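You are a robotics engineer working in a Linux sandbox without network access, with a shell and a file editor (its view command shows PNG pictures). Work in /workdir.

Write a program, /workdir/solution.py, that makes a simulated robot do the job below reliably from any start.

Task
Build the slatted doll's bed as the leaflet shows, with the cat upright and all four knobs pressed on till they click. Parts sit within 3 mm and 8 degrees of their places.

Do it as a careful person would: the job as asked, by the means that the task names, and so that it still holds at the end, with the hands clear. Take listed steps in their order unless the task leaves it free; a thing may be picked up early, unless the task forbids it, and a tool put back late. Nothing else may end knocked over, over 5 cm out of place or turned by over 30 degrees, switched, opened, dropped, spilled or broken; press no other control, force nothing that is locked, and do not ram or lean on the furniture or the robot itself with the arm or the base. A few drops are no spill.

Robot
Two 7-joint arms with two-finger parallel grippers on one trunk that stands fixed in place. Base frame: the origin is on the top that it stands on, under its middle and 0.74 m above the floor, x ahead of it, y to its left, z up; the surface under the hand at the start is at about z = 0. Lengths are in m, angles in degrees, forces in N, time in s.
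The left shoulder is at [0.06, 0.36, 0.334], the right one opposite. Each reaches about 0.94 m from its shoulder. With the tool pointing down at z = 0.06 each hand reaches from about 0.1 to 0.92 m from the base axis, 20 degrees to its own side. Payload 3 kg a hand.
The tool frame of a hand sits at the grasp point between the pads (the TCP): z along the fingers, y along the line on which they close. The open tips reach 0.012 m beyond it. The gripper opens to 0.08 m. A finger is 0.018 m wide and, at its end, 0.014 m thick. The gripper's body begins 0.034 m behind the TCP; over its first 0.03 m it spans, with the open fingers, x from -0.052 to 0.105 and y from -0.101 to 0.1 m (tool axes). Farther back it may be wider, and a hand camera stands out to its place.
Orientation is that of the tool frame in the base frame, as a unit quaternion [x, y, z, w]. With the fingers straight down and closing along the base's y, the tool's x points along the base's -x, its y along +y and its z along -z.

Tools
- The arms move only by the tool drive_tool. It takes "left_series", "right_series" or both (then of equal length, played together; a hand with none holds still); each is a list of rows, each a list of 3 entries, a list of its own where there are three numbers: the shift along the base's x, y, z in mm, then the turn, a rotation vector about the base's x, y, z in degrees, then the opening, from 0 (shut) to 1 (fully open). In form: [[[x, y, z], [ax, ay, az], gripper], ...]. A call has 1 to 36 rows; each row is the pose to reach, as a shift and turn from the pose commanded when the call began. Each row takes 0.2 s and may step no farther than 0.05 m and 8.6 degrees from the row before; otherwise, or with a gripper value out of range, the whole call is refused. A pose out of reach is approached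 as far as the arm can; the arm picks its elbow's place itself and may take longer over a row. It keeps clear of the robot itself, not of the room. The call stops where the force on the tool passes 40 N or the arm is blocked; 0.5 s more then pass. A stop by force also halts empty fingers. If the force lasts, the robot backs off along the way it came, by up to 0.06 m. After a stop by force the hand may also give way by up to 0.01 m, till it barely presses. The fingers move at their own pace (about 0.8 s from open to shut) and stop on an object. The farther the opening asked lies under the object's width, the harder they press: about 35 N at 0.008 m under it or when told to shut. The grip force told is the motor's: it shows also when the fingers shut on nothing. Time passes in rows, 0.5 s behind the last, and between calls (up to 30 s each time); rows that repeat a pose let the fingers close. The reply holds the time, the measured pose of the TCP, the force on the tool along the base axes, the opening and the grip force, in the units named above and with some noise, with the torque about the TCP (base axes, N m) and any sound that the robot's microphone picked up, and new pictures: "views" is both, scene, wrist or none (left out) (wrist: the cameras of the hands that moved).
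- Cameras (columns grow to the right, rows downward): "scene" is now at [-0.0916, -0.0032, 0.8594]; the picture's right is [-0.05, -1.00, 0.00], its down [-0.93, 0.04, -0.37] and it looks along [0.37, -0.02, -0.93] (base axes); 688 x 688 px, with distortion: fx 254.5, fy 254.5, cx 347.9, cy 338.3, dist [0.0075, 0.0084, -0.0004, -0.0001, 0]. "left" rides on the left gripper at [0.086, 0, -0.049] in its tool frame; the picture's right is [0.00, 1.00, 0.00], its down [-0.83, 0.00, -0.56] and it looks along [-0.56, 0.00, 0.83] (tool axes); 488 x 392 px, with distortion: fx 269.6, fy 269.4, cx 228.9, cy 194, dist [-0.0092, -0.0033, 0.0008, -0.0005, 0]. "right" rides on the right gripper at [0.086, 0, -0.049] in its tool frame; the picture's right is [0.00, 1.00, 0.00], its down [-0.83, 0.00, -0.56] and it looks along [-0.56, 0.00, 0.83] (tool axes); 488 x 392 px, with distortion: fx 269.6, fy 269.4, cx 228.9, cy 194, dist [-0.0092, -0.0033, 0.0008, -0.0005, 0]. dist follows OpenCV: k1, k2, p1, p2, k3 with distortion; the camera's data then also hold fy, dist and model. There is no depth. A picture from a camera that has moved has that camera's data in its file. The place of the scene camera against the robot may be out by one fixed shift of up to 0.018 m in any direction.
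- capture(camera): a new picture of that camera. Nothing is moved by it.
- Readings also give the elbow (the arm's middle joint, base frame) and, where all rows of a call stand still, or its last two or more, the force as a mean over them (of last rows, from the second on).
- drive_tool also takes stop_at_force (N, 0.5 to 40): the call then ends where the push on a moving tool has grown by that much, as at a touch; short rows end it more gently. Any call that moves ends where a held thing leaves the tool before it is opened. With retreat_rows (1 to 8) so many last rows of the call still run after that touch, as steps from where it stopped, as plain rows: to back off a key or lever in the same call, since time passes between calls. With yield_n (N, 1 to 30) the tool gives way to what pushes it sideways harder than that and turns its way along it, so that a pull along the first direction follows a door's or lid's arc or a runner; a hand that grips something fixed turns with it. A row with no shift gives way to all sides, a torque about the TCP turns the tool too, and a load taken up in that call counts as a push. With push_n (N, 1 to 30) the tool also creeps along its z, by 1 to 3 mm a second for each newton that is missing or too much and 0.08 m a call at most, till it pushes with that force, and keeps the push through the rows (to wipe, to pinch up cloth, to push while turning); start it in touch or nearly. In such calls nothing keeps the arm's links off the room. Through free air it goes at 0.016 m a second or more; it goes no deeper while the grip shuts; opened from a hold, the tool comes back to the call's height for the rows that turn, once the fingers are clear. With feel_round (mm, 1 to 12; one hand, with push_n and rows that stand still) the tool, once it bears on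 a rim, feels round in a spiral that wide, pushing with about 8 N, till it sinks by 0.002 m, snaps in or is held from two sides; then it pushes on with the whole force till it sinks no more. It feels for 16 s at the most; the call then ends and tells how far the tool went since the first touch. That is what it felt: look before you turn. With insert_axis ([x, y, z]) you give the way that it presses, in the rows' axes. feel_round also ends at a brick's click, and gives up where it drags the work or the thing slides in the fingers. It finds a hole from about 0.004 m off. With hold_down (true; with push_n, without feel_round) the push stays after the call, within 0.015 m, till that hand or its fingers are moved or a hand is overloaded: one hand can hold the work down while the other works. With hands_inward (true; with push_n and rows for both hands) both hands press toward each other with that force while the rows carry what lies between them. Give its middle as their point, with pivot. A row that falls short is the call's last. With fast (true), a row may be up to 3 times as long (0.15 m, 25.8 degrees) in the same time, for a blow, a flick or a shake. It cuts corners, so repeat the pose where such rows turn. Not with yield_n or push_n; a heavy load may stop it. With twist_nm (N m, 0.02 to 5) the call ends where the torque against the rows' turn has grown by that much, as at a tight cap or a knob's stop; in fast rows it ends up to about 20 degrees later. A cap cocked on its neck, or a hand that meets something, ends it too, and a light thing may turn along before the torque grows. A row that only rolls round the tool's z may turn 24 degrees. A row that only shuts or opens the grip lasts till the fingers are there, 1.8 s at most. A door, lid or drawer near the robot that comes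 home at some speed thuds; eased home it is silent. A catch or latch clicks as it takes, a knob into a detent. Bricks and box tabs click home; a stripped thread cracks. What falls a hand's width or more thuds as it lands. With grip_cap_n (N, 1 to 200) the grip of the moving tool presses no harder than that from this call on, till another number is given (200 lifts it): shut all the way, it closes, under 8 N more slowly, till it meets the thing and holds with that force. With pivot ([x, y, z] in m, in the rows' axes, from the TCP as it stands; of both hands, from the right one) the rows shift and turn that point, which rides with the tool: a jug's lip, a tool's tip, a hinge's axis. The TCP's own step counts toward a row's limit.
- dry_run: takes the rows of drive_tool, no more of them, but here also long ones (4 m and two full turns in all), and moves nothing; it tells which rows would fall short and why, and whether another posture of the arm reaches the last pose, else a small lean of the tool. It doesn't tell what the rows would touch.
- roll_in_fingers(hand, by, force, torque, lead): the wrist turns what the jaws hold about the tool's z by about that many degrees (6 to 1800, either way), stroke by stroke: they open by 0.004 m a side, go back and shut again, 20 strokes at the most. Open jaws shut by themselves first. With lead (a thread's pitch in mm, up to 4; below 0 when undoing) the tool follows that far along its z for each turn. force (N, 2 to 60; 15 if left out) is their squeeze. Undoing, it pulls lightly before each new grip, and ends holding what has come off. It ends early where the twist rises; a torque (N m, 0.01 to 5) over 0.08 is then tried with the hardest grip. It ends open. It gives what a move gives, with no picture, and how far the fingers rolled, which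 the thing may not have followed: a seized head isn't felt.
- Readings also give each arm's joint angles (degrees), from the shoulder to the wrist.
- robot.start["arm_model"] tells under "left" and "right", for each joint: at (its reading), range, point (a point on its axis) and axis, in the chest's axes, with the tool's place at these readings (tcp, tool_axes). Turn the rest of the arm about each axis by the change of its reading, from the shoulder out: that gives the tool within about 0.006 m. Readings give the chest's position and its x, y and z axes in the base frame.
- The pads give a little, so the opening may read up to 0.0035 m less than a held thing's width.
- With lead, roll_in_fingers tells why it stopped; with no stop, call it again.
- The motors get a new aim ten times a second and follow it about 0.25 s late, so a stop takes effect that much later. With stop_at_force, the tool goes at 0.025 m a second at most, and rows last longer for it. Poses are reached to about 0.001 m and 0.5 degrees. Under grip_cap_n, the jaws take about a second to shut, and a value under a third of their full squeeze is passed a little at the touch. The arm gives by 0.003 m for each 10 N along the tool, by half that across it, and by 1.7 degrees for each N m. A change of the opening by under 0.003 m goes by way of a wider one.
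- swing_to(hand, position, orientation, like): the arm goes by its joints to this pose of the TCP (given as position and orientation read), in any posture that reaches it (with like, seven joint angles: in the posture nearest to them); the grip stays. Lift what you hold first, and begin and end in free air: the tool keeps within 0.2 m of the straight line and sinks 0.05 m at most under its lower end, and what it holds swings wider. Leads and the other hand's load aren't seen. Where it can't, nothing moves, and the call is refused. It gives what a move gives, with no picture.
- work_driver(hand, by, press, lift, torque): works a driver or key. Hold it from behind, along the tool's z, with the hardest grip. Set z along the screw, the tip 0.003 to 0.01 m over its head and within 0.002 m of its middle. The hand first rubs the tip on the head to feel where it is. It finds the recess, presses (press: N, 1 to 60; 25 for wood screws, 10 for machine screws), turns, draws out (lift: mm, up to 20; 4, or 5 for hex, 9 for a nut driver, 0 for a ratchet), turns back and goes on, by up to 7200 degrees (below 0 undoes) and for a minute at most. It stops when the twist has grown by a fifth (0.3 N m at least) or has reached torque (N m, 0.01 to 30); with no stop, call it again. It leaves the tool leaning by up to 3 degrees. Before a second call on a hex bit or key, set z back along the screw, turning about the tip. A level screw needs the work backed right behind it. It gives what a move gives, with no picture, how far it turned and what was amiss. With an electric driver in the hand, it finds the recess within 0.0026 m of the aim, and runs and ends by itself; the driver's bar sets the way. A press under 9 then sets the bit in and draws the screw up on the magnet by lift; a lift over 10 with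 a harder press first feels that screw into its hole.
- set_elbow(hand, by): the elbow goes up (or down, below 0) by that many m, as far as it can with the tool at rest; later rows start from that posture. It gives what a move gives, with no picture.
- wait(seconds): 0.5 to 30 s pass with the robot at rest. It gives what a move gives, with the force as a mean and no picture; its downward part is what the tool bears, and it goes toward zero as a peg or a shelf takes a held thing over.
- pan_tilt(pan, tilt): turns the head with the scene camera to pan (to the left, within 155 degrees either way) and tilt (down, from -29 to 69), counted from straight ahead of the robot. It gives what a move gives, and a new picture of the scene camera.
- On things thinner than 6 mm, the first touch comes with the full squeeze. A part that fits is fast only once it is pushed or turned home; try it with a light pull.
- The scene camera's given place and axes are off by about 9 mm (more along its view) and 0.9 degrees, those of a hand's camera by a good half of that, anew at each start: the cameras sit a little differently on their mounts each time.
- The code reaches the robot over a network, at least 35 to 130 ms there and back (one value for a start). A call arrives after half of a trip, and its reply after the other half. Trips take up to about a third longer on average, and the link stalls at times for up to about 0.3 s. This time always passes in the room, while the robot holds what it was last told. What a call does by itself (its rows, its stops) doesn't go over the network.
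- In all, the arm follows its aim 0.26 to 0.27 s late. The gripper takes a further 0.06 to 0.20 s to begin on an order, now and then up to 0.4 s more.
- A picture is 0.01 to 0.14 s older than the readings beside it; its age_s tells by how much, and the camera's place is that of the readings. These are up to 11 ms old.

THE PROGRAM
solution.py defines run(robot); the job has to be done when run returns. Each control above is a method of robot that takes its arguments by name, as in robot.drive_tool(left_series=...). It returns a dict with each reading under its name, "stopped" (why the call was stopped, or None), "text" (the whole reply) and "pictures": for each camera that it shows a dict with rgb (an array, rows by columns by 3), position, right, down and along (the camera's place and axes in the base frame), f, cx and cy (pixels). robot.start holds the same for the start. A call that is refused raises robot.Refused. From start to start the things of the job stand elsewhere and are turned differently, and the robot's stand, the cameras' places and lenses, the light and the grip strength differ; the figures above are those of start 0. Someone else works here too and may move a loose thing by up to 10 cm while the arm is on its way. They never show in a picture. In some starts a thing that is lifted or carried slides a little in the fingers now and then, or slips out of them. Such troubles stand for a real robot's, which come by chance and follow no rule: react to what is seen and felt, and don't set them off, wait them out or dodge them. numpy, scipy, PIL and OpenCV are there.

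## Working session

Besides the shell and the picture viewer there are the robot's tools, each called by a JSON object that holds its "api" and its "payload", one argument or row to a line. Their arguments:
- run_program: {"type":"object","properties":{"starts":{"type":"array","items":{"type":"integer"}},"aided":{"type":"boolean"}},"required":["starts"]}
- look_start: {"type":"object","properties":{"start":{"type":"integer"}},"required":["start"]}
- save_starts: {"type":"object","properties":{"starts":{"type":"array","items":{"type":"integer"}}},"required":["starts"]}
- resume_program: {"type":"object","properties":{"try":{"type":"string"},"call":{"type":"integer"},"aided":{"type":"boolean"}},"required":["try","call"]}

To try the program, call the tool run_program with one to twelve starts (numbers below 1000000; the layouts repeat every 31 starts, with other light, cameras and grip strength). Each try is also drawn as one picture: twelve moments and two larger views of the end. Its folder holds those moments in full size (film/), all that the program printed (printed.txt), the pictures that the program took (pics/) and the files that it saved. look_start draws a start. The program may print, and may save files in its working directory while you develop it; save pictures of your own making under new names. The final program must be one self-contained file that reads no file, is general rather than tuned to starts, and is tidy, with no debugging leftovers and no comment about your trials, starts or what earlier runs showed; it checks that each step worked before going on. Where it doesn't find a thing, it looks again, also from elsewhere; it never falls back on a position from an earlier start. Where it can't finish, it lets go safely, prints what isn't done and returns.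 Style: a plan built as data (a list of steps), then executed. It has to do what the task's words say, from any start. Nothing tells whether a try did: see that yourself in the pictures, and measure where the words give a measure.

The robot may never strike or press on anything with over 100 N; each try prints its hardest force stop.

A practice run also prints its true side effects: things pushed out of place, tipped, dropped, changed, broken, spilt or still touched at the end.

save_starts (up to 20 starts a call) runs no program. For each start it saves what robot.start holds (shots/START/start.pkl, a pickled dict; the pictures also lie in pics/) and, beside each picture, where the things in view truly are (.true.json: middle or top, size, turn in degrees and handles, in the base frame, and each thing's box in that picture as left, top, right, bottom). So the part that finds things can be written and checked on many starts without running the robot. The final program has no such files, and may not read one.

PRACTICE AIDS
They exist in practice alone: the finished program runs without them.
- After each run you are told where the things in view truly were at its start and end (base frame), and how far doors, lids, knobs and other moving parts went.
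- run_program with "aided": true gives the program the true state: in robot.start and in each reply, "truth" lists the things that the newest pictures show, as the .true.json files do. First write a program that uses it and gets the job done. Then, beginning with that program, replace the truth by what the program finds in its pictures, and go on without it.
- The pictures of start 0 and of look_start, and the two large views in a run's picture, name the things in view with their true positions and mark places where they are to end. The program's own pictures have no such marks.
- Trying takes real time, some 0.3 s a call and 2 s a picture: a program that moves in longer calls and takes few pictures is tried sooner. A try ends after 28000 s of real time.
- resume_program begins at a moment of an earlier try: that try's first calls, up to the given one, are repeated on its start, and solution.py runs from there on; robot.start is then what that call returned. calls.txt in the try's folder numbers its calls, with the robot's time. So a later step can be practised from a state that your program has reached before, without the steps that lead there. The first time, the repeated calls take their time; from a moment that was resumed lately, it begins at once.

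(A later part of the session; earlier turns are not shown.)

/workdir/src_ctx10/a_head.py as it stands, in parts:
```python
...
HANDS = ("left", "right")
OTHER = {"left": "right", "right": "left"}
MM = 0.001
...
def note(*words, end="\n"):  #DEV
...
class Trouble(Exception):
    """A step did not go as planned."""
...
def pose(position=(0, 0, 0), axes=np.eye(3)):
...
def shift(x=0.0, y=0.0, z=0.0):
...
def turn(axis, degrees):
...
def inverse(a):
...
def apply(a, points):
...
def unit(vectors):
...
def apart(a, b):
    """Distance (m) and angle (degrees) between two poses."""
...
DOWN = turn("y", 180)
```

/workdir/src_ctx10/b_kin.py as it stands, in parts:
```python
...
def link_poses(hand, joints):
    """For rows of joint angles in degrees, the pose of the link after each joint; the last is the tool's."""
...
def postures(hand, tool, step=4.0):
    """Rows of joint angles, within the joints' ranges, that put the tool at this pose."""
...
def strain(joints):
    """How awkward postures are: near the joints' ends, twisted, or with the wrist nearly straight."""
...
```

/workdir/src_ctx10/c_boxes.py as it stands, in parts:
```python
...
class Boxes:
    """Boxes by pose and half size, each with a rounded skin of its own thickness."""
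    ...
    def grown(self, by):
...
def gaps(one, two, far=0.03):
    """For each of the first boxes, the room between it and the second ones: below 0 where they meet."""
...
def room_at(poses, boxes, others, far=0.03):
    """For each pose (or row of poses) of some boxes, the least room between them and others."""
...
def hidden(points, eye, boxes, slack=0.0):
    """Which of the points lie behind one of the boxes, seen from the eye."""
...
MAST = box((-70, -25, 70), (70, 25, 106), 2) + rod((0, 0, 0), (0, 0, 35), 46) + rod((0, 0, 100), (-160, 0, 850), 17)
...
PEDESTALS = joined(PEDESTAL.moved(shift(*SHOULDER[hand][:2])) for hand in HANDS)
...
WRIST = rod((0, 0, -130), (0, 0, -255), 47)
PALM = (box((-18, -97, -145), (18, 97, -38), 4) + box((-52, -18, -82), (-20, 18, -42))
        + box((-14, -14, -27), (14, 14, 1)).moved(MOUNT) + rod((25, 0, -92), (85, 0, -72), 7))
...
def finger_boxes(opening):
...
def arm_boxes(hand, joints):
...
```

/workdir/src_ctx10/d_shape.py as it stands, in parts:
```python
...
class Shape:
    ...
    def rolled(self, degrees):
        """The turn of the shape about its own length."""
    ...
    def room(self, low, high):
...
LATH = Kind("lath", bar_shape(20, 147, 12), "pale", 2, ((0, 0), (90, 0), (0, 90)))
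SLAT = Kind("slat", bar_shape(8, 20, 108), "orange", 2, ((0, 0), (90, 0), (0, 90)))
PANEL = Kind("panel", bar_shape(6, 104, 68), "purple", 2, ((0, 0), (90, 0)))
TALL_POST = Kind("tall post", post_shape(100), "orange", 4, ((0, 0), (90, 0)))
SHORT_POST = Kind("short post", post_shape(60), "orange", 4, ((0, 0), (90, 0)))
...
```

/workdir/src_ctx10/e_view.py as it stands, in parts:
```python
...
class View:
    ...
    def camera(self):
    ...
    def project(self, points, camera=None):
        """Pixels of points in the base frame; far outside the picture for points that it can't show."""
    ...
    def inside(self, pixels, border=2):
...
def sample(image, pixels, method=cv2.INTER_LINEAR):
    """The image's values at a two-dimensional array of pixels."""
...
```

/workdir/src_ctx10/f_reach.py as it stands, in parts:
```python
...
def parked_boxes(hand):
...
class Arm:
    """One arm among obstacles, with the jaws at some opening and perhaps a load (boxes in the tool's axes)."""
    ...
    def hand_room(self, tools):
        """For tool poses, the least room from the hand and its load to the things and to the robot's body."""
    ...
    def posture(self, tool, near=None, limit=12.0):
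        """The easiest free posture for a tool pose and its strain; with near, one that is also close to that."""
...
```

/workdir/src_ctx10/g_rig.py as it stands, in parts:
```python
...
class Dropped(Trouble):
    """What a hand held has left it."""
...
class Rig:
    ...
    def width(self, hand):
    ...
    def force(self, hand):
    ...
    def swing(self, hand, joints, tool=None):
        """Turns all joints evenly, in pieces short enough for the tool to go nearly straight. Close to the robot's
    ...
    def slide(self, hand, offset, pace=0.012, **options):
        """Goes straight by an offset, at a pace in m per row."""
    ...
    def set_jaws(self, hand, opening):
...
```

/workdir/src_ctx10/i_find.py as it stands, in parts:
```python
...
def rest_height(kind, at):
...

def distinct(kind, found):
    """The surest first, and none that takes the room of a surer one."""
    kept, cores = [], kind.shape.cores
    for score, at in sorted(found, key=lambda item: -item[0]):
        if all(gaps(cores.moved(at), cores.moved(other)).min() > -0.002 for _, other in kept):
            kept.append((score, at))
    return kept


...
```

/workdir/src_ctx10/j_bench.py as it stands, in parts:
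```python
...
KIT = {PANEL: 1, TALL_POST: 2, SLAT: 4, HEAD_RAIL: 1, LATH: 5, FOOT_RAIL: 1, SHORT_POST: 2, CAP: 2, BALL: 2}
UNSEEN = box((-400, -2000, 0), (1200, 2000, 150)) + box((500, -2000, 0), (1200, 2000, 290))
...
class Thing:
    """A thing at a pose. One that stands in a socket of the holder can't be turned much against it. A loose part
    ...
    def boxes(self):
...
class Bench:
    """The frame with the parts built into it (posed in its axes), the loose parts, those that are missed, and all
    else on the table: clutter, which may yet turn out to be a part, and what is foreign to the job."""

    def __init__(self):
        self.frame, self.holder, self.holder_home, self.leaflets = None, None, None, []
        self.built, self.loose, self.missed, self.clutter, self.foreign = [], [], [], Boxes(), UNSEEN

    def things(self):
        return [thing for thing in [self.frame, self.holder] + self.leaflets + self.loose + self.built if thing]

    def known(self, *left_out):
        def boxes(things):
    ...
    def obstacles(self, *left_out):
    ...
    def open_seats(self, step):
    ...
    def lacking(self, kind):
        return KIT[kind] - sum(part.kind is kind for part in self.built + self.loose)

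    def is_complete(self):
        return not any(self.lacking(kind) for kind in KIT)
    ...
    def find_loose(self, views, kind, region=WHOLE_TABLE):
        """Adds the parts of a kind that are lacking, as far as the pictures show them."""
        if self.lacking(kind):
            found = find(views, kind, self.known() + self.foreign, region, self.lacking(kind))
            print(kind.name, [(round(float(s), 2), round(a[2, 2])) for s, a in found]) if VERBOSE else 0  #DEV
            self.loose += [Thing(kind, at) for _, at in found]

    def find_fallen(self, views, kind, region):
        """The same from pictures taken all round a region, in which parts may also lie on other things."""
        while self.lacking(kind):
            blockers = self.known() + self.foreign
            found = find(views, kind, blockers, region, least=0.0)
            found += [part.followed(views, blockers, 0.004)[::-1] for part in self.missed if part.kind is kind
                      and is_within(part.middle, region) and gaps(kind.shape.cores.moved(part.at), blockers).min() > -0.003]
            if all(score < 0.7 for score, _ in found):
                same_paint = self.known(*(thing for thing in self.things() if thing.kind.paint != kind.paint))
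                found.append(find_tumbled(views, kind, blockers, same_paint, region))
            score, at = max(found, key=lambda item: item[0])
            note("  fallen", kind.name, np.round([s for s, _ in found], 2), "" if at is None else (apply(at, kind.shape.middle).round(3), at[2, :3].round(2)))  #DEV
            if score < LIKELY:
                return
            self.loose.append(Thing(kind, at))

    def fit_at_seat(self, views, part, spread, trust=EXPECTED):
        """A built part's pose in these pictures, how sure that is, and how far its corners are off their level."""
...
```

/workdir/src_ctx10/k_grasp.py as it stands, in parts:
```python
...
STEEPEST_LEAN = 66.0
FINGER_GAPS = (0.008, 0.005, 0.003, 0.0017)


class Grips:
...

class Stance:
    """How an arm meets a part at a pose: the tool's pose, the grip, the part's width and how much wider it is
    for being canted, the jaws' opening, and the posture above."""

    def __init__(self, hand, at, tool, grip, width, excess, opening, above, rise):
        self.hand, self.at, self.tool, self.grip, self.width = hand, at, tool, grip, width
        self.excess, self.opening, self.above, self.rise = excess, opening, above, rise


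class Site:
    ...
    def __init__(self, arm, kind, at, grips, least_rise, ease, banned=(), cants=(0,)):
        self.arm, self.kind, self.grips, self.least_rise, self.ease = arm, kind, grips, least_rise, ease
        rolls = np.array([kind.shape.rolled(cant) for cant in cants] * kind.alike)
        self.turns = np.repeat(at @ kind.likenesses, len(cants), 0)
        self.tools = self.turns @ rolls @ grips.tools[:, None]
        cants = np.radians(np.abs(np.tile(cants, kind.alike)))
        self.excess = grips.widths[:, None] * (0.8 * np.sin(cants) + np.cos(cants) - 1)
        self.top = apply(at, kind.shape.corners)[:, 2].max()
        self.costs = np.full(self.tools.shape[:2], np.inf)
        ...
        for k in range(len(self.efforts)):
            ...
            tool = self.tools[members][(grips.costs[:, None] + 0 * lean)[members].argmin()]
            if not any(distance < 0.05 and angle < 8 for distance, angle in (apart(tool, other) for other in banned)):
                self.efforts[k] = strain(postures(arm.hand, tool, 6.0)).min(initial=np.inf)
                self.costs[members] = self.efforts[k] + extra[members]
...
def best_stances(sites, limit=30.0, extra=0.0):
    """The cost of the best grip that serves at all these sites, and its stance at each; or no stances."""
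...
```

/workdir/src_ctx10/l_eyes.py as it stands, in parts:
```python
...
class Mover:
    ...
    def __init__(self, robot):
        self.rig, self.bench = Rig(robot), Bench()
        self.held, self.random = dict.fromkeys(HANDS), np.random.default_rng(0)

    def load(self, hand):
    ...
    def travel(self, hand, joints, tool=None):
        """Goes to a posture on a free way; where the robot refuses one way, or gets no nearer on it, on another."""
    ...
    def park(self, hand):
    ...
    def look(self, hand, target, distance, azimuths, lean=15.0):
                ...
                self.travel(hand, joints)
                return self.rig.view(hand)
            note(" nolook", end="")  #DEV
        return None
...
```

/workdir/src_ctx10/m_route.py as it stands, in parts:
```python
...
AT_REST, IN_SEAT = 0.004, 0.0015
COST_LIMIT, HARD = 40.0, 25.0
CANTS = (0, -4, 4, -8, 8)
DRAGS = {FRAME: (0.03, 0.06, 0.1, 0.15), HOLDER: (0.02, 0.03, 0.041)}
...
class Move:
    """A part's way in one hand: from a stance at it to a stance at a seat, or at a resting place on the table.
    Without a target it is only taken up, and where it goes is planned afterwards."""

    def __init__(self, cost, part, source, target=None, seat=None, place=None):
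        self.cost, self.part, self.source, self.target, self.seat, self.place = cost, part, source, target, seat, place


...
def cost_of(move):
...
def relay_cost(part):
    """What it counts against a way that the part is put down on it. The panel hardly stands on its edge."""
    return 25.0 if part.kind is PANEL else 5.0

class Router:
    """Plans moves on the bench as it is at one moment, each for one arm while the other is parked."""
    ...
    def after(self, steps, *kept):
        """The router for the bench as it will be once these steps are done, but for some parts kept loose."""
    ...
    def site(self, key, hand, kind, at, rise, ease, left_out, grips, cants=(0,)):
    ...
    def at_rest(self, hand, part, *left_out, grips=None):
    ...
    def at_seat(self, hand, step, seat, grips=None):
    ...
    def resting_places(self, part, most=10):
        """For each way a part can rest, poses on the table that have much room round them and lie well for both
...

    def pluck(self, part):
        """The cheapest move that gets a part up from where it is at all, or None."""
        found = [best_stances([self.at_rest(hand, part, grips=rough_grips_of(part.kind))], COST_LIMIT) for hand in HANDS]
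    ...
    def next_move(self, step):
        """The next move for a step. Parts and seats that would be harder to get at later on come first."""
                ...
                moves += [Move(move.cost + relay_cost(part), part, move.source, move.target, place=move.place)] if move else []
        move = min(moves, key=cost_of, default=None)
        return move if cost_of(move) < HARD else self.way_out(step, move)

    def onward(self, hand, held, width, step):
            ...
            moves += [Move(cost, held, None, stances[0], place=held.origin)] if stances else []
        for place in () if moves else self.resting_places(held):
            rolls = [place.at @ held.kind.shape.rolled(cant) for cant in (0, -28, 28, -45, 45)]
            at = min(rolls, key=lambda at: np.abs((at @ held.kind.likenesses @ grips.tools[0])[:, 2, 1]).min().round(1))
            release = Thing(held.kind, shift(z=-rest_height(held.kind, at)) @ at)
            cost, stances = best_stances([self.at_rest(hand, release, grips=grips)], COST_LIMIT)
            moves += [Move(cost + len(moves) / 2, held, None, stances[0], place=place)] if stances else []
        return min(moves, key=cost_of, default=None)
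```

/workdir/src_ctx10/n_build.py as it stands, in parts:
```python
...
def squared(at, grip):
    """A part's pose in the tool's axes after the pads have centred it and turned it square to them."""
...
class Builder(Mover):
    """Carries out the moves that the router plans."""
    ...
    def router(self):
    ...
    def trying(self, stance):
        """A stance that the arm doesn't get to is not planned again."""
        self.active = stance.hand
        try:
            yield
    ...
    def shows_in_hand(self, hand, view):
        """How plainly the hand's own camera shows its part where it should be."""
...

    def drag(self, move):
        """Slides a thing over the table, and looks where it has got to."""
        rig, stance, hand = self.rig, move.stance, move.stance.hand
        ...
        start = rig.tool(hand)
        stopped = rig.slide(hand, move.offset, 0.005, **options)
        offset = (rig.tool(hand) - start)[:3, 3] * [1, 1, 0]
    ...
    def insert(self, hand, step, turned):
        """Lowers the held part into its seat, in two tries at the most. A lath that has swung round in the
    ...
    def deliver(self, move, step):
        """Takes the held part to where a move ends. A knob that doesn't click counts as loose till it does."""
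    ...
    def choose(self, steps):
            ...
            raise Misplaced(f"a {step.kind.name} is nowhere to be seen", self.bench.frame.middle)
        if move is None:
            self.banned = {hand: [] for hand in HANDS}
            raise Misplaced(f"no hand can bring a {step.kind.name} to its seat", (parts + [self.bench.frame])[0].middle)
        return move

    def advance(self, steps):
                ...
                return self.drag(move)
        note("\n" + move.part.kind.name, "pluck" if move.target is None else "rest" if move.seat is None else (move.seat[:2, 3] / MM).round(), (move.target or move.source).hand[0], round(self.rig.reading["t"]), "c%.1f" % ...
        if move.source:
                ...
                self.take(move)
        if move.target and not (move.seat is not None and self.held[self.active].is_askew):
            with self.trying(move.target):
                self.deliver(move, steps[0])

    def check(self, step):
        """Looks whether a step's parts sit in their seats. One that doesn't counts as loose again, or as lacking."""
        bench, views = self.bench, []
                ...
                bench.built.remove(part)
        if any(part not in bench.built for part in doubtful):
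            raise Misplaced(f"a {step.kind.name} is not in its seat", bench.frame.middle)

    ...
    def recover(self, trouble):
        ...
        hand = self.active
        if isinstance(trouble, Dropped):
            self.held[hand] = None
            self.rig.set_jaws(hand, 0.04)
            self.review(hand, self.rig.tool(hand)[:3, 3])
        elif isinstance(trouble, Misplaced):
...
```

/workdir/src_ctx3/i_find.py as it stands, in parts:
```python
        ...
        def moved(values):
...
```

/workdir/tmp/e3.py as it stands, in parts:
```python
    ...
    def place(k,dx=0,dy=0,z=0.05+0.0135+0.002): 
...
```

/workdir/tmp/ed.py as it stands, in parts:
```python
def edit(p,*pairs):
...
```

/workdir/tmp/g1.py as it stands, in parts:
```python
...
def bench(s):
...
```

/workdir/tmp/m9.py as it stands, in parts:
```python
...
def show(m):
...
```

View /workdir/tmp/cat.png

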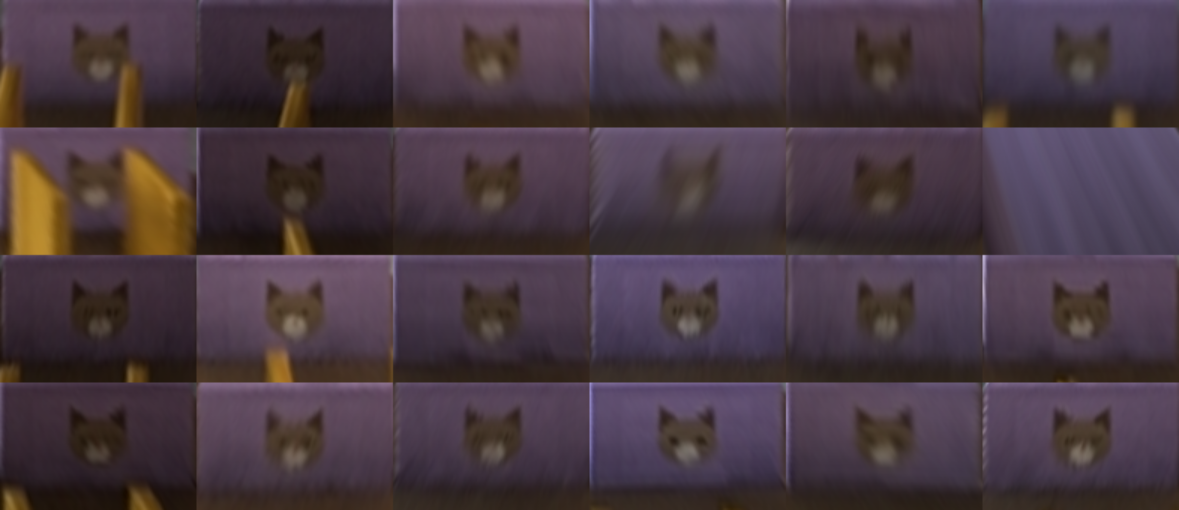

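```bash
cd /workdir && cat tmp/ed.py && cat > src/m_meet.py <<'EOF'


# ---------------------------------------------------------------- where two hands meet, to turn a part over

DRAWN_BACK = 0.09
MEETING_PLACES = np.array([shift(x, 0, z) @ turn("x", tilt) @ turn("y", swing) for x, z in ((0.4, 0.34), (0.48, 0.42))
                           for tilt in (0, -25, 25) for swing in range(0, 360, 30)])


def varied(site, most=12):
    """The best stances at a site that differ clearly in their grips, as (cost, stance)."""
    tools, extra, found = site.grips.tools, np.zeros(len(site.grips.costs)), []
    while len(found) < most:
        cost, stances = best_stances([site], COST_LIMIT / 2, extra)
        if not stances:
            break
        grip = stances[0].grip
        is_near = np.linalg.norm(tools[:, :3, 3] - grip[:3, 3], axis=1) < 0.014
        extra[is_near & (tools[:, :3, 2] @ grip[:3, 2] > 0.8) & (np.abs(tools[:, :3, 1] @ grip[:3, 1]) > 0.8)] = np.inf
        found.append((cost, stances[0]))
    return found


def can_meet(one, two, relative):
    """Whether two hands keep clear of each other, shut or open, as either comes up to the part or draws back."""
    backs = np.array([shift(z=back) for back in (0, 0.015, 0.035, 0.06)])
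    sweep = np.concatenate([backs @ relative, relative @ np.linalg.inv(backs)])
    tips = [finger_boxes(stance.width) + finger_boxes(stance.width + 2 * FINGER_GAPS[0]) for stance in (one, two)]
    palm = (PALM + WRIST).grown(0.007)
    return room_at(sweep, tips[1] + palm, tips[0] + palm).min() > 0.002


def meeting(obstacles, banned, kind, one, two, relative):
    """The easiest stances in free air for two hands with the grips of these stances, the second at a pose in the
    axes of the first; and their strain."""
    own = {one.hand: np.eye(4), two.hand: relative}
    across = unit(own["right"][:3, 2] - own["left"][:3, 2])
    ahead = unit(np.cross(own["right"][:3, 2] + own["left"][:3, 2] + (0.001, 0, 0), across))
    poses = MEETING_PLACES @ pose(axes=[ahead, across, np.cross(ahead, across)]) @ shift(*-relative[:3, 3] / 2)
    costs = np.array([sum(strain(postures(hand, at @ own[hand], 6.0)).min(initial=np.inf) for hand in HANDS) for at in poses])
    for k in np.argsort(costs)[:min(10, (costs < COST_LIMIT).sum())]:
        other, stances = parked_boxes(two.hand), []
        for stance in (one, two):
            tool, opening = poses[k] @ own[stance.hand], min(0.08, stance.width + 2 * FINGER_GAPS[0])
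            arm = Arm(stance.hand, obstacles, other, opening, kind.shape.boxes.moved(inverse(stance.grip)))
            joints = arm.posture(tool, limit=22.0)[0]
            column = None if joints is None else arm.column(tool, joints, -DRAWN_BACK * tool[:3, 2])
            if column is None or arm.hand_room(tool)[0][0] < 0.025 or is_banned(tool, banned[stance.hand]):
                break
            stances.append(Stance(stance.hand, tool @ inverse(stance.grip), tool, stance.grip, stance.width, 0.0,
                                  opening, column[-1], DRAWN_BACK))
            other = arm_boxes(stance.hand, joints)
        if len(stances) == 2:
            return costs[k], stances
    return np.inf, None
EOF
python - <<'EOF'
import sys; sys.path.insert(0,'tmp'); from ed import edit
edit('k_grasp.py',
('''            if not any(distance < 0.05 and angle < 8 for distance, angle in (apart(tool, other) for other in banned)):
''','''            if not is_banned(tool, banned):
'''),
('''class Stance:
''','''def is_banned(tool, banned):
    return any(distance < 0.05 and angle < 8 for distance, angle in (apart(tool, other) for other in banned))


class Stance:
'''),
('FINGER_GAPS = (0.008, 0.005, 0.003, 0.0017)\n','FINGER_GAPS = (0.008, 0.005, 0.003, 0.0017)\nCOST_LIMIT = 40.0\n'))
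edit('m_route.py',
('COST_LIMIT, HARD = 40.0, 25.0\n','HARD = 25.0\n'),
('''    Without a target it is only taken up, and where it goes is planned afterwards."""

    def __init__(self, cost, part, source, target=None, seat=None, place=None):
        self.cost, self.part, self.source, self.target, self.seat, self.place = cost, part, source, target, seat, place
''','''    Without a target it is only taken up, and where it goes is planned afterwards. At a meeting it changes hands."""

    def __init__(self, cost, part, source, target=None, seat=None, place=None, meeting=None):
        self.cost, self.part, self.source, self.target, self.seat, self.place = cost, part, source, target, seat, place
        self.meeting = meeting
'''),
('''The panel hardly stands on its edge."""
    return 25.0 if part.kind is PANEL else 5.0''','''Thin parts hardly stand on their own."""
    return 25.0 if part.kind in (PANEL, SLAT) else 5.0'''),
('''    def pluck(self, part):
''','''    def handover(self, step, part):
        """The cheapest move of a part to a seat by way of the other hand, which turns it the right way up; or None."""
        kind, pairs, best = part.kind, [], None
        for hand in HANDS:
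            sources = varied(self.at_rest(hand, part))
            for seat in self.bench.open_seats(step) if sources else ():
                targets = varied(self.at_seat(OTHER[hand], step, seat))
                pairs += [(8 + a + b, source, target, seat) for a, source in sources for b, target in targets]
        tries = ((*pair, inverse(pair[1].grip) @ alike @ pair[2].grip) for pair in sorted(pairs, key=lambda pair: pair[0])
                 for alike in kind.likenesses[::max(1, kind.alike // 4)])
        fitting = (item for item in tries if can_meet(item[1], item[2], item[4]))
        for cost, source, target, seat, relative in itertools.islice(fitting, 10):
            if cost < cost_of(best):
                effort, stances = meeting(self.bench.obstacles(part), self.banned, kind, source, target, relative)
                if cost + effort / 4 < cost_of(best):
                    best = Move(cost + effort / 4, part, source, target, seat, meeting=stances)
        return best

    def pluck(self, part):
'''),
('''        move = min(moves, key=cost_of, default=None)
        return move if cost_of(move) < HARD''','''        if min(map(cost_of, moves), default=np.inf) > COST_LIMIT / 2:
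            moves += [self.handover(step, part) for part in parts if part.at[2, 2] < 0.9]
        move = min(moves, key=cost_of, default=None)
        return move if cost_of(move) < HARD'''),
('''        for place in () if moves else self.resting_places(held):
            rolls = [place.at @ held.kind.shape.rolled(cant) for cant in (0, -28, 28, -45, 45)]
            at = min(rolls, key=lambda at: np.abs((at @ held.kind.likenesses @ grips.tools[0])[:, 2, 1]).min().round(1))
            release = Thing(held.kind, shift(z=-rest_height(held.kind, at)) @ at)
            cost, stances = best_stances([self.at_rest(hand, release, grips=grips)], COST_LIMIT)
            moves += [Move(cost + len(moves) / 2, held, None, stances[0], place=place)] if stances else []
''','''        for place in () if moves else self.resting_places(held):
            rolls = [place.at @ held.kind.shape.rolled(cant) for cant in (0, -28, 28, -45, 45)]
            at = min(rolls, key=lambda at: np.abs((at @ held.kind.likenesses @ grips.tools[0])[:, 2, 1]).min().round(1))
            is_shaky = held.kind in (PANEL, SLAT) and at[2, 2] > 0.9
            for fall in (0, 0.005, 0.012):
                release = Thing(held.kind, shift(z=fall - rest_height(held.kind, at)) @ at)
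                cost, stances = best_stances([self.at_rest(hand, release, grips=grips)], COST_LIMIT)
                if stances:
                    moves.append(Move(cost + len(moves) / 2 + fall / MM + 5 * is_shaky, held, None, stances[0], place=place))
                    break
'''))
edit('j_bench.py',
('''the loose parts, those that are missed, and all
    else on the table:''','''the loose parts, those that are held or missed,
    and all else on the table:'''),
('''        self.built, self.loose, self.missed, self.clutter, self.foreign = [], [], [], Boxes(), UNSEEN
''','''        self.built, self.loose, self.missed, self.clutter, self.foreign = [], [], [], Boxes(), UNSEEN
        self.held = dict.fromkeys(HANDS)
'''),
('''for part in self.built + self.loose)

    def is_complete''','''for part in self.built + self.loose + list(self.held.values()) if part)

    def is_complete'''),
('''            self.loose += [Thing(kind, at) for _, at in found]
''','''            self.loose += [Thing(kind, right_way_up(views, kind, at, self.known())) for _, at in found]
'''),
('''                return
            self.loose.append(Thing(kind, at))
''','''                return
            self.loose.append(Thing(kind, right_way_up(views, kind, at, blockers)))
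'''))
edit('i_find.py',
('''def distinct(kind, found):
''','''def ears_on_top(views, at, blockers):
    """How much more the panel's faces darken where the cat's ears belong than at the same spots upside down."""
    spots = np.array([[[(0, side * y, 34 + level * z) for y in ys for z in (14, 17, 20) for side in (-1, 1)]
                       for ys in ((10, 12, 14), (24, 27, 30))] for level in (1, -1)]) * MM
    votes, weights = [0.0], [1e-6]
    for view in views:
        eye = apply(inverse(at), view.camera[:3, 3]) - PANEL.shape.middle
        points = apply(at, spots.reshape(-1, 3) + (0.003 * np.sign(eye[0]), 0, 0))
        pixels = view.project(points)
        shown = (view.inside(pixels) & ~hidden(points, view.camera[:3, 3], view.body + blockers)).reshape(2, 2, -1)
        if shown.mean(2).min() > 0.3:
            light = (sample(view.colours, pixels[None])[0, :, 2].reshape(2, 2, -1) * shown).sum(2) / shown.sum(2)
            votes.append(light[0, 1] - light[0, 0] - light[1, 1] + light[1, 0])
            weights.append(eye[0] ** 2 / (eye @ eye) ** 2)
    return float(np.average(votes, weights=weights))


def right_way_up(views, kind, at, blockers):
    """A part's pose; the panel's, whose outline doesn't tell, with its top at the cat's ears."""
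    note("  ears %.2f" % ears_on_top(views, at, blockers), end="") if kind is PANEL else 0  #DEV
    return at @ kind.shape.rolled(180) if kind is PANEL and ears_on_top(views, at, blockers) < 0 else at


def distinct(kind, found):
'''))
edit('l_eyes.py',
('''self.held, self.random = dict.fromkeys(HANDS), np''','''self.held, self.random = self.bench.held, np'''),
('''                return self.rig.view(hand)
            note(" nolook"''','''                view = self.rig.view(hand)
                view.body += self.load(hand).moved(view.tool)
                return view
            note(" nolook"'''))
edit('n_build.py',
('''        self.active = stance.hand
        try:''','''        self.active = self.active if self.held[self.active] else stance.hand
        try:'''),
('''    def drag(self, move):
''','''    def hand_over(self, giving, taking):
        """Passes the held part to the other hand, in free air."""
        rig, giver, taker = self.rig, giving.hand, taking.hand
        self.park(taker)
        rig.set_jaws(taker, taking.opening)
        with self.trying(giving):
            self.travel(giver, giving.above, giving.tool @ shift(z=-giving.rise))
            rig.slide(giver, giving.rise * giving.tool[:3, 2])
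        at = rig.tool(giver) @ self.held[giver].at @ inverse(giving.at) @ taking.at
        tool = at @ taking.grip
        with self.trying(taking):
            self.travel(taker, taking.above, tool @ shift(z=-taking.rise))
        rig.slide(taker, tool[:3, 3] - rig.tool(taker)[:3, 3], 0.005, stop_at_force=5)
        if apart(rig.tool(taker), tool)[0] < 0.003:
            rig.set_jaws(taker, 0)
        note(" pass", ((rig.tool(taker) - tool)[:3, 3] / MM).round(1), "w%.1f" % ((rig.width(taker) - taking.width) / MM), rig.force(taker), end="")  #DEV
        is_taken = -0.0036 < rig.width(taker) - taking.width < 0.002
        leaving = giving if is_taken else taking
        if is_taken:
            held, self.held[giver] = self.held[giver], None
            held.at = squared(inverse(rig.tool(taker)) @ at, taking.grip)
            self.held[taker], rig.holding[taker], self.active = held, rig.width(taker), taker
        rig.set_jaws(leaving.hand, leaving.opening)
        rig.slide(leaving.hand, -leaving.rise * leaving.tool[:3, 2])
        if not is_taken:
            self.held[giver].is_askew = True
            raise Trouble(f"the {taker} hand did not get hold of a {self.held[giver].kind.name}")
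        self.plainness = self.shows_in_hand(taker, rig.view(taker))

    def drag(self, move):
'''),
('''        stopped = rig.slide(hand, move.offset, 0.005, **options)''','''        stopped = rig.slide(hand, move.offset, 0.003, **options)'''),
('''        if move.target and not (move.seat is not None and self.held[self.active].is_askew):
            with self.trying(move.target):
                self.deliver(move, steps[0])
''','''        if move.target and not (move.seat is not None and self.held[self.active].is_askew):
            if move.meeting:
                self.hand_over(*move.meeting)
            with self.trying(move.target):
                self.deliver(move, steps[0])
'''),
('''        if move is None:
            self.banned = {hand: [] for hand in HANDS}
''','''        if move is None:
            self.banned = {hand: [] for hand in HANDS}
            if held:
                raise Trouble(f"there is no place to put a {held.kind.name} down")
'''),
('''        if any(part not in bench.built for part in doubtful):
''','''        if step.kind is PANEL and bench.built[-1].kind is PANEL:
            part, at = bench.built[-1], bench.frame.at @ bench.built[-1].at
            note(" ears %.2f" % ears_on_top(views, at, bench.known(part)), end="")  #DEV
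            if ears_on_top(views, at, bench.known(part)) < -0.2:
                bench.loose.append(Thing(PANEL, at @ PANEL.shape.rolled(180)))
                doubtful = [bench.built.pop()]
        if any(part not in bench.built for part in doubtful):
'''),
('''        if isinstance(trouble, Dropped):
            self.held[hand] = None
            self.rig.set_jaws(hand, 0.04)
''','''        if isinstance(trouble, Dropped):
            self.held[hand] = None
            self.rig.set_jaws(hand, max(0.04, self.rig.jaws[hand]))
'''))
EOF
cat > tmp/m10.py <<'EOF'
from m9 import *
rnd=np.random.default_rng(int(sys.argv[1]))
cases=[(2,1),(2,2),(3,1),(3,2),(5,1),(6,2),(8,2),(8,1),(7,1),(0,1),(1,1)]
for s in map(int,sys.argv[1:]):
  for n,r in cases:
    R=router(s).after(PLAN[:n]); B=R.bench; step=PLAN[n]; kind=step.kind
    k=rnd.integers(len(step.seats))
    B.loose=[p for p in B.loose if p.kind is not kind]; B.built=B.built+[Thing(kind,x) for i,x in enumerate(step.seats) if i!=k]
    rest=kind.rests[r]; c=shift(*-apply(rest,kind.shape.middle)[:2])@rest
    for _ in range(999):
        p=Thing(kind,shift(rnd.uniform(.2,.5),rnd.uniform(-.3,.4))@turn('z',rnd.uniform(0,360))@c)
        if gaps(p.boxes,B.obstacles()+PEDESTALS+MAST).min()>0.02: break
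    B.loose.append(p); R=Router(B,R.banned); t=time.time(); m=R.next_move(step)
    print(s,kind.name,r,p.middle,show(m),round(time.time()-t))
    if getattr(m,'meeting',None):
        a,b=m.meeting; print('    ',a.hand,a.grip[:3,3]*1e3,b.grip[:3,3]*1e3,a.above.round(),b.above.round(),a.tool[:3,3],a.tool[:3,2].round(1),b.tool[:3,2].round(1))
EOF
cd tmp && timeout 560 python m10.py 0 7
```

```text
def edit(p,*pairs):
    p='/workdir/src/'+p; s=open(p).read()
    for a,b in pairs:
        if isinstance(a,tuple):
            i=s.index(a[0]); j=s.index(a[1],i) if a[1] else len(s); s=s[:i]+b+s[j:]
        else:
            assert s.count(a)==1,(p,a,s.count(a)); s=s.replace(a,b)
    open(p,'w').write(s)
0 slat 1 [ 0.317 -0.205  0.004] (11.6, 'seat', ('left', 0), 0) 4
     left [-9.5  0.  46. ] [ 0.  -0.  81.5] [  6. -21.  14. 128.  53.  66. -91.] [  12.  -21.    8.  126.   50.   66. -178.] [0.48  0.016 0.411] [ 0.  -0.7 -0.7] [ 0.   0.7 -0.7]
0 slat 2 [ 0.269 -0.264  0.01 ] (13.6, 'seat', ('left', 0), 45) 3
     left [ 0.  -3.5 70. ] [  0.     -4.192 104.475] [-36. -15.  43. 130.  79.  90.  92.] [ 29. -10. -17. 125.  70.  80. -82.] [0.472 0.006 0.406] [-0.2 -0.9 -0.3] [-0.2  0.9 -0.3]
0 head rail 1 [ 0.26  -0.236  0.013] (16.6, 'seat', ('left', 0), 0) 6
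     left [ -3.5 -16.    8.1] [  0.  -48.   11.6] [  34.  -25.   -8.  132.   44.   58. -172.] [ 16. -15.   5. 121.  49.  64.   2.] [0.448 0.002 0.42 ] [-0.  -0.7 -0.7] [-0.   0.7 -0.7]
0 head rail 2 [ 0.344 -0.137  0.008] (13.8, 'seat', ('left', 4), 0) 5
     left [  0.  -32.    0.1] [ 0.  -0.  11.6] [  61.  -27.  -39.  138.   59.   51. -103.] [ 104.  -77.  -86.  145.   69.   39. -145.] [0.48  0.012 0.408] [ 0.  -0.9 -0.4] [0.  0.9 0.4]
0 panel 1 [ 0.278 -0.131  0.003] (18.4, 'seat', ('left', 0), 30) 2
     left [-11. -32.  34.] [ 0.    17.75  54.031] [  45.   14.  -33.   85.   50.  115. -154.] [  25.   24.  -22.   99.   77.  121. -166.] [0.462 0.013 0.436] [-0.6 -0.5 -0.6] [-0.6  0.8 -0. ]
0 foot rail 2 [ 0.268 -0.213  0.008] (12.8, 'seat', ('left', 0), 15) 5
     left [ 0.  -0.   1.6] [  0.    -32.906  11.481] [-16. -22.  27. 131.  71.  78. -76.] [ 105.  -79.  -84.  143.   53.   35. -100.] [0.472 0.012 0.411] [-0.1 -0.9 -0.5] [-0.1  0.9  0.3]
0 flat knob 2 [0.213 0.276 0.009] ('drag', 'flat knob', array([0.006, 0.01 , 0.   ]), np.float64(14.428015537933694)) 118
0 flat knob 1 [ 0.449 -0.293  0.012] (7.1, 'seat', ('left', 45), 45) 1
0 ball knob 1 [ 0.396 -0.108  0.012] (6.3, 'seat', ('left', 50), 30) 1
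0 lath 1 [ 0.374 -0.164  0.01 ] (19.8, 'seat', ('left', 0), 0) 9
     left [-3.5 32.   6. ] [ 0. 40. 17.] [ -21.   -9.   38.  127.   57.   82. -172.] [  9. -19.  11. 134.  56.  82.  14.] [0.43  0.005 0.32 ] [-0.4 -0.7 -0.6] [-0.4  0.7 -0.6]
0 tall post 1 [ 0.316 -0.256  0.011] (9.3, 'seat', ('left', 30), 60) 0
7 slat 1 [ 0.349 -0.186  0.004] (16.1, 'seat', ('left', 0), 15) 4
     left [-9.5  0.  30. ] [ 0.     0.906 89.381] [ 12. -22.   8. 130.  51.  64. -76.] [ 12. -20.   7. 124.  49.  68.   2.] [0.473 0.024 0.403] [ 0.  -0.7 -0.7] [ 0.   0.7 -0.7]
7 slat 2 [0.413 0.022 0.01 ] (15.6, 'seat', ('left', 4), 30) 4
     left [ 0.    -5.167 30.   ] [ 0.     5.083 97.031] [ 46. -21. -29. 146.  62.  67.  92.] [ -8. -18.  19. 138.  70.  85. -88.] [0.387 0.021 0.317] [-0.2 -0.9 -0.4] [-0.2  0.9 -0.4]
7 head rail 1 [ 0.362 -0.221  0.013] (19.6, 'seat', ('left', 15), 15) 6
     left [ 3.381 16.906  8.1  ] [  0.    -24.906  11.481] [  33.  -24.   -8.  132.   46.   59. -190.] [ 13. -17.   6. 125.  52.  65.  14.] [0.461 0.01  0.42 ] [-0.  -0.7 -0.7] [-0.   0.7 -0.7]
7 head rail 2 [0.43  0.099 0.008] (14.8, 'seat', ('right', 0), 15) 5
     right [ 0.  -0.   1.6] [ 0.    39.094 11.481] [ 102.  -75.  -80.  146.   65.   33. -136.] [ -16.  -23.   28.  134.   73.   73. -106.] [ 0.48  -0.011  0.437] [0.  1.  0.3] [ 0.  -0.8 -0.5]
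7 panel 1 [ 0.317 -0.248  0.003] (20.0, 'seat', ('left', 0), 0) 2
     left [-11. -32.  34.] [  0.    -40.     65.833] [  27.  -27.   -3.  134.   46.   60. -175.] [ 17. -15.   2. 121.  48.  65.   2.] [0.444 0.015 0.413] [-0.  -0.7 -0.7] [-0.   0.7 -0.7]
7 foot rail 2 [ 0.377 -0.211  0.008] (12.5, 'seat', ('left', 0), 0) 4
     left [ 0.  -0.   1.6] [  0.  -32.   11.6] [ 61. -27. -39. 138.  59.  50.  77.] [ 104.  -77.  -86.  145.   69.   39. -145.] [0.48  0.011 0.408] [ 0.  -0.9 -0.4] [0.  0.9 0.4]
7 flat knob 2 [ 0.284 -0.167  0.009] (10.0, 'seat', ('left', 0), 0) 13
     left [ 0.  -0.   3.6] [ 0.  -0.  10.6] [ 100.  -71.  -72.  147.   43.   22. -109.] [100. -71. -72. 147.  43.  22. -19.] [0.48  0.003 0.42 ] [ 0. -1.  0.] [0. 1. 0.]
7 flat knob 1 [ 0.409 -0.07   0.012] ('drag', 'frame', array([0.075, 0.13 , 0.   ]), np.float64(12.845397745517161)) 42
7 ball knob 1 [ 0.402 -0.046  0.012] (11.8, ('rest', array([0.415, 0.   , 0.012]), array([-1. ,  0. ,  0.2])), ('left', 10), 10) 5
7 lath 1 [ 0.303 -0.133  0.01 ] (17.7, 'seat', ('left', 15), 0) 8
     left [ 6.714 56.906  6.   ] [ 0. -0. 17.] [  24.  -25.   -0.  131.   47.   62. -175.] [  1. -17.  17. 123.  53.  67.  14.] [0.453 0.011 0.424] [-0.  -0.7 -0.7] [-0.   0.7 -0.7]
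7 tall post 1 [0.375 0.034 0.011] (12.7, 'seat', ('left', 4), 30) 3
     left [  0.    -10.833  29.167] [ 0.    -1.75  95.948] [-15. -20.  27. 145.  73.  84.  86.] [ -7. -18.  18. 138.  69.  85.  92.] [0.387 0.022 0.318] [-0.3 -0.9 -0.4] [-0.2  0.9 -0.4]
```

```bash
cd /workdir && python - <<'EOF'
import sys; sys.path.insert(0,'tmp'); from ed import edit
edit('m_route.py',('pairs += [(8 + a + b, source','pairs += [(8 + 0.6 * a + 1.4 * b, source'))
edit('n_build.py',('''"pluck" if move.target is None else "rest" if move.seat is None else (move.seat[:2, 3] / MM).round(),''','''"pluck" if move.target is None else "rest" if move.seat is None else (move.seat[:2, 3] / MM).round(), *["OVER"] * bool(move.meeting),'''))
EOF
cat tmp/r1.py > tmp/r5.py; cat >> tmp/r5.py <<'EOF'

import os
_S = int(os.getcwd().split('start')[-1].split('/')[0])
_V = (_S // 31) % 4
PLAN = [PLAN[k] for k in ((1, 2, 3, 7) if _V % 2 == 0 else (4, 5, 6, 8))]
_go = Builder.go_above
_rnd = dict(r=np.random.default_rng(_S), done=set(), seen={})
def _go_above(self, stance):
    hand, r = stance.hand, _rnd['r']
    held = self.held[hand]
    if held and held.kind not in _rnd['done']:
        n = _rnd['seen'][held.kind] = _rnd['seen'].get(held.kind, 0) + 1
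        if n >= KIT[held.kind] or r.uniform() < 0.4:
            _rnd['done'].add(held.kind)
            self.park(OTHER[hand])
            if _V < 2 or held.kind in (TALL_POST, SHORT_POST):
                way = [self.rig.joints(hand)] + self.arm(hand).way(self.rig.joints(hand), stance.above, self.random)
                P = link_poses(hand, np.array(way))[:, 6, :3, 3]
                d = np.append(0, np.linalg.norm(np.diff(P, axis=0), axis=1).cumsum()); u = r.uniform(0.05, 0.8) * d[-1]
                k = np.searchsorted(d, u)
                for q in way[1:k]: self.rig.swing(hand, q)
                self.rig.swing(hand, way[k - 1] + (u - d[k - 1]) / (d[k] - d[k - 1]) * (way[k] - way[k - 1]))
            else:
                spot = self.router().resting_places(Thing(LATH, np.eye(4)), 3)[0].middle
                arm = self.arm(hand)
                for _ in range(600):
                    tool = shift(spot[0], spot[1], r.uniform(0.09, 0.2)) @ turn('z', r.uniform(0, 360)) @ turn('x', r.uniform(60, 110)) @ turn('z', r.uniform(0, 360)) @ DOWN
                    q = arm.posture(tool, limit=10.0)[0]
                    if q is not None and arm.room(q) > 0:
                        self.travel(hand, q); break
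            self.rig.set_jaws(hand, 0.06)
            note(" LETGO", end="")
            raise Dropped(hand)
    _go(self, stance)
Builder.go_above = _go_above
EOF
./build.sh dev tmp/r5.py; python -c "
for s in (124,125,155,156,189,190,220,223,128,161,195,226): print(s,s%31,(s//31)%4)"
```

```text
2742 solution.py
124 0 0
125 1 0
155 0 1
156 1 1
189 3 2
190 4 2
220 3 3
223 6 3
128 4 0
161 6 1
195 9 2
226 9 3
```

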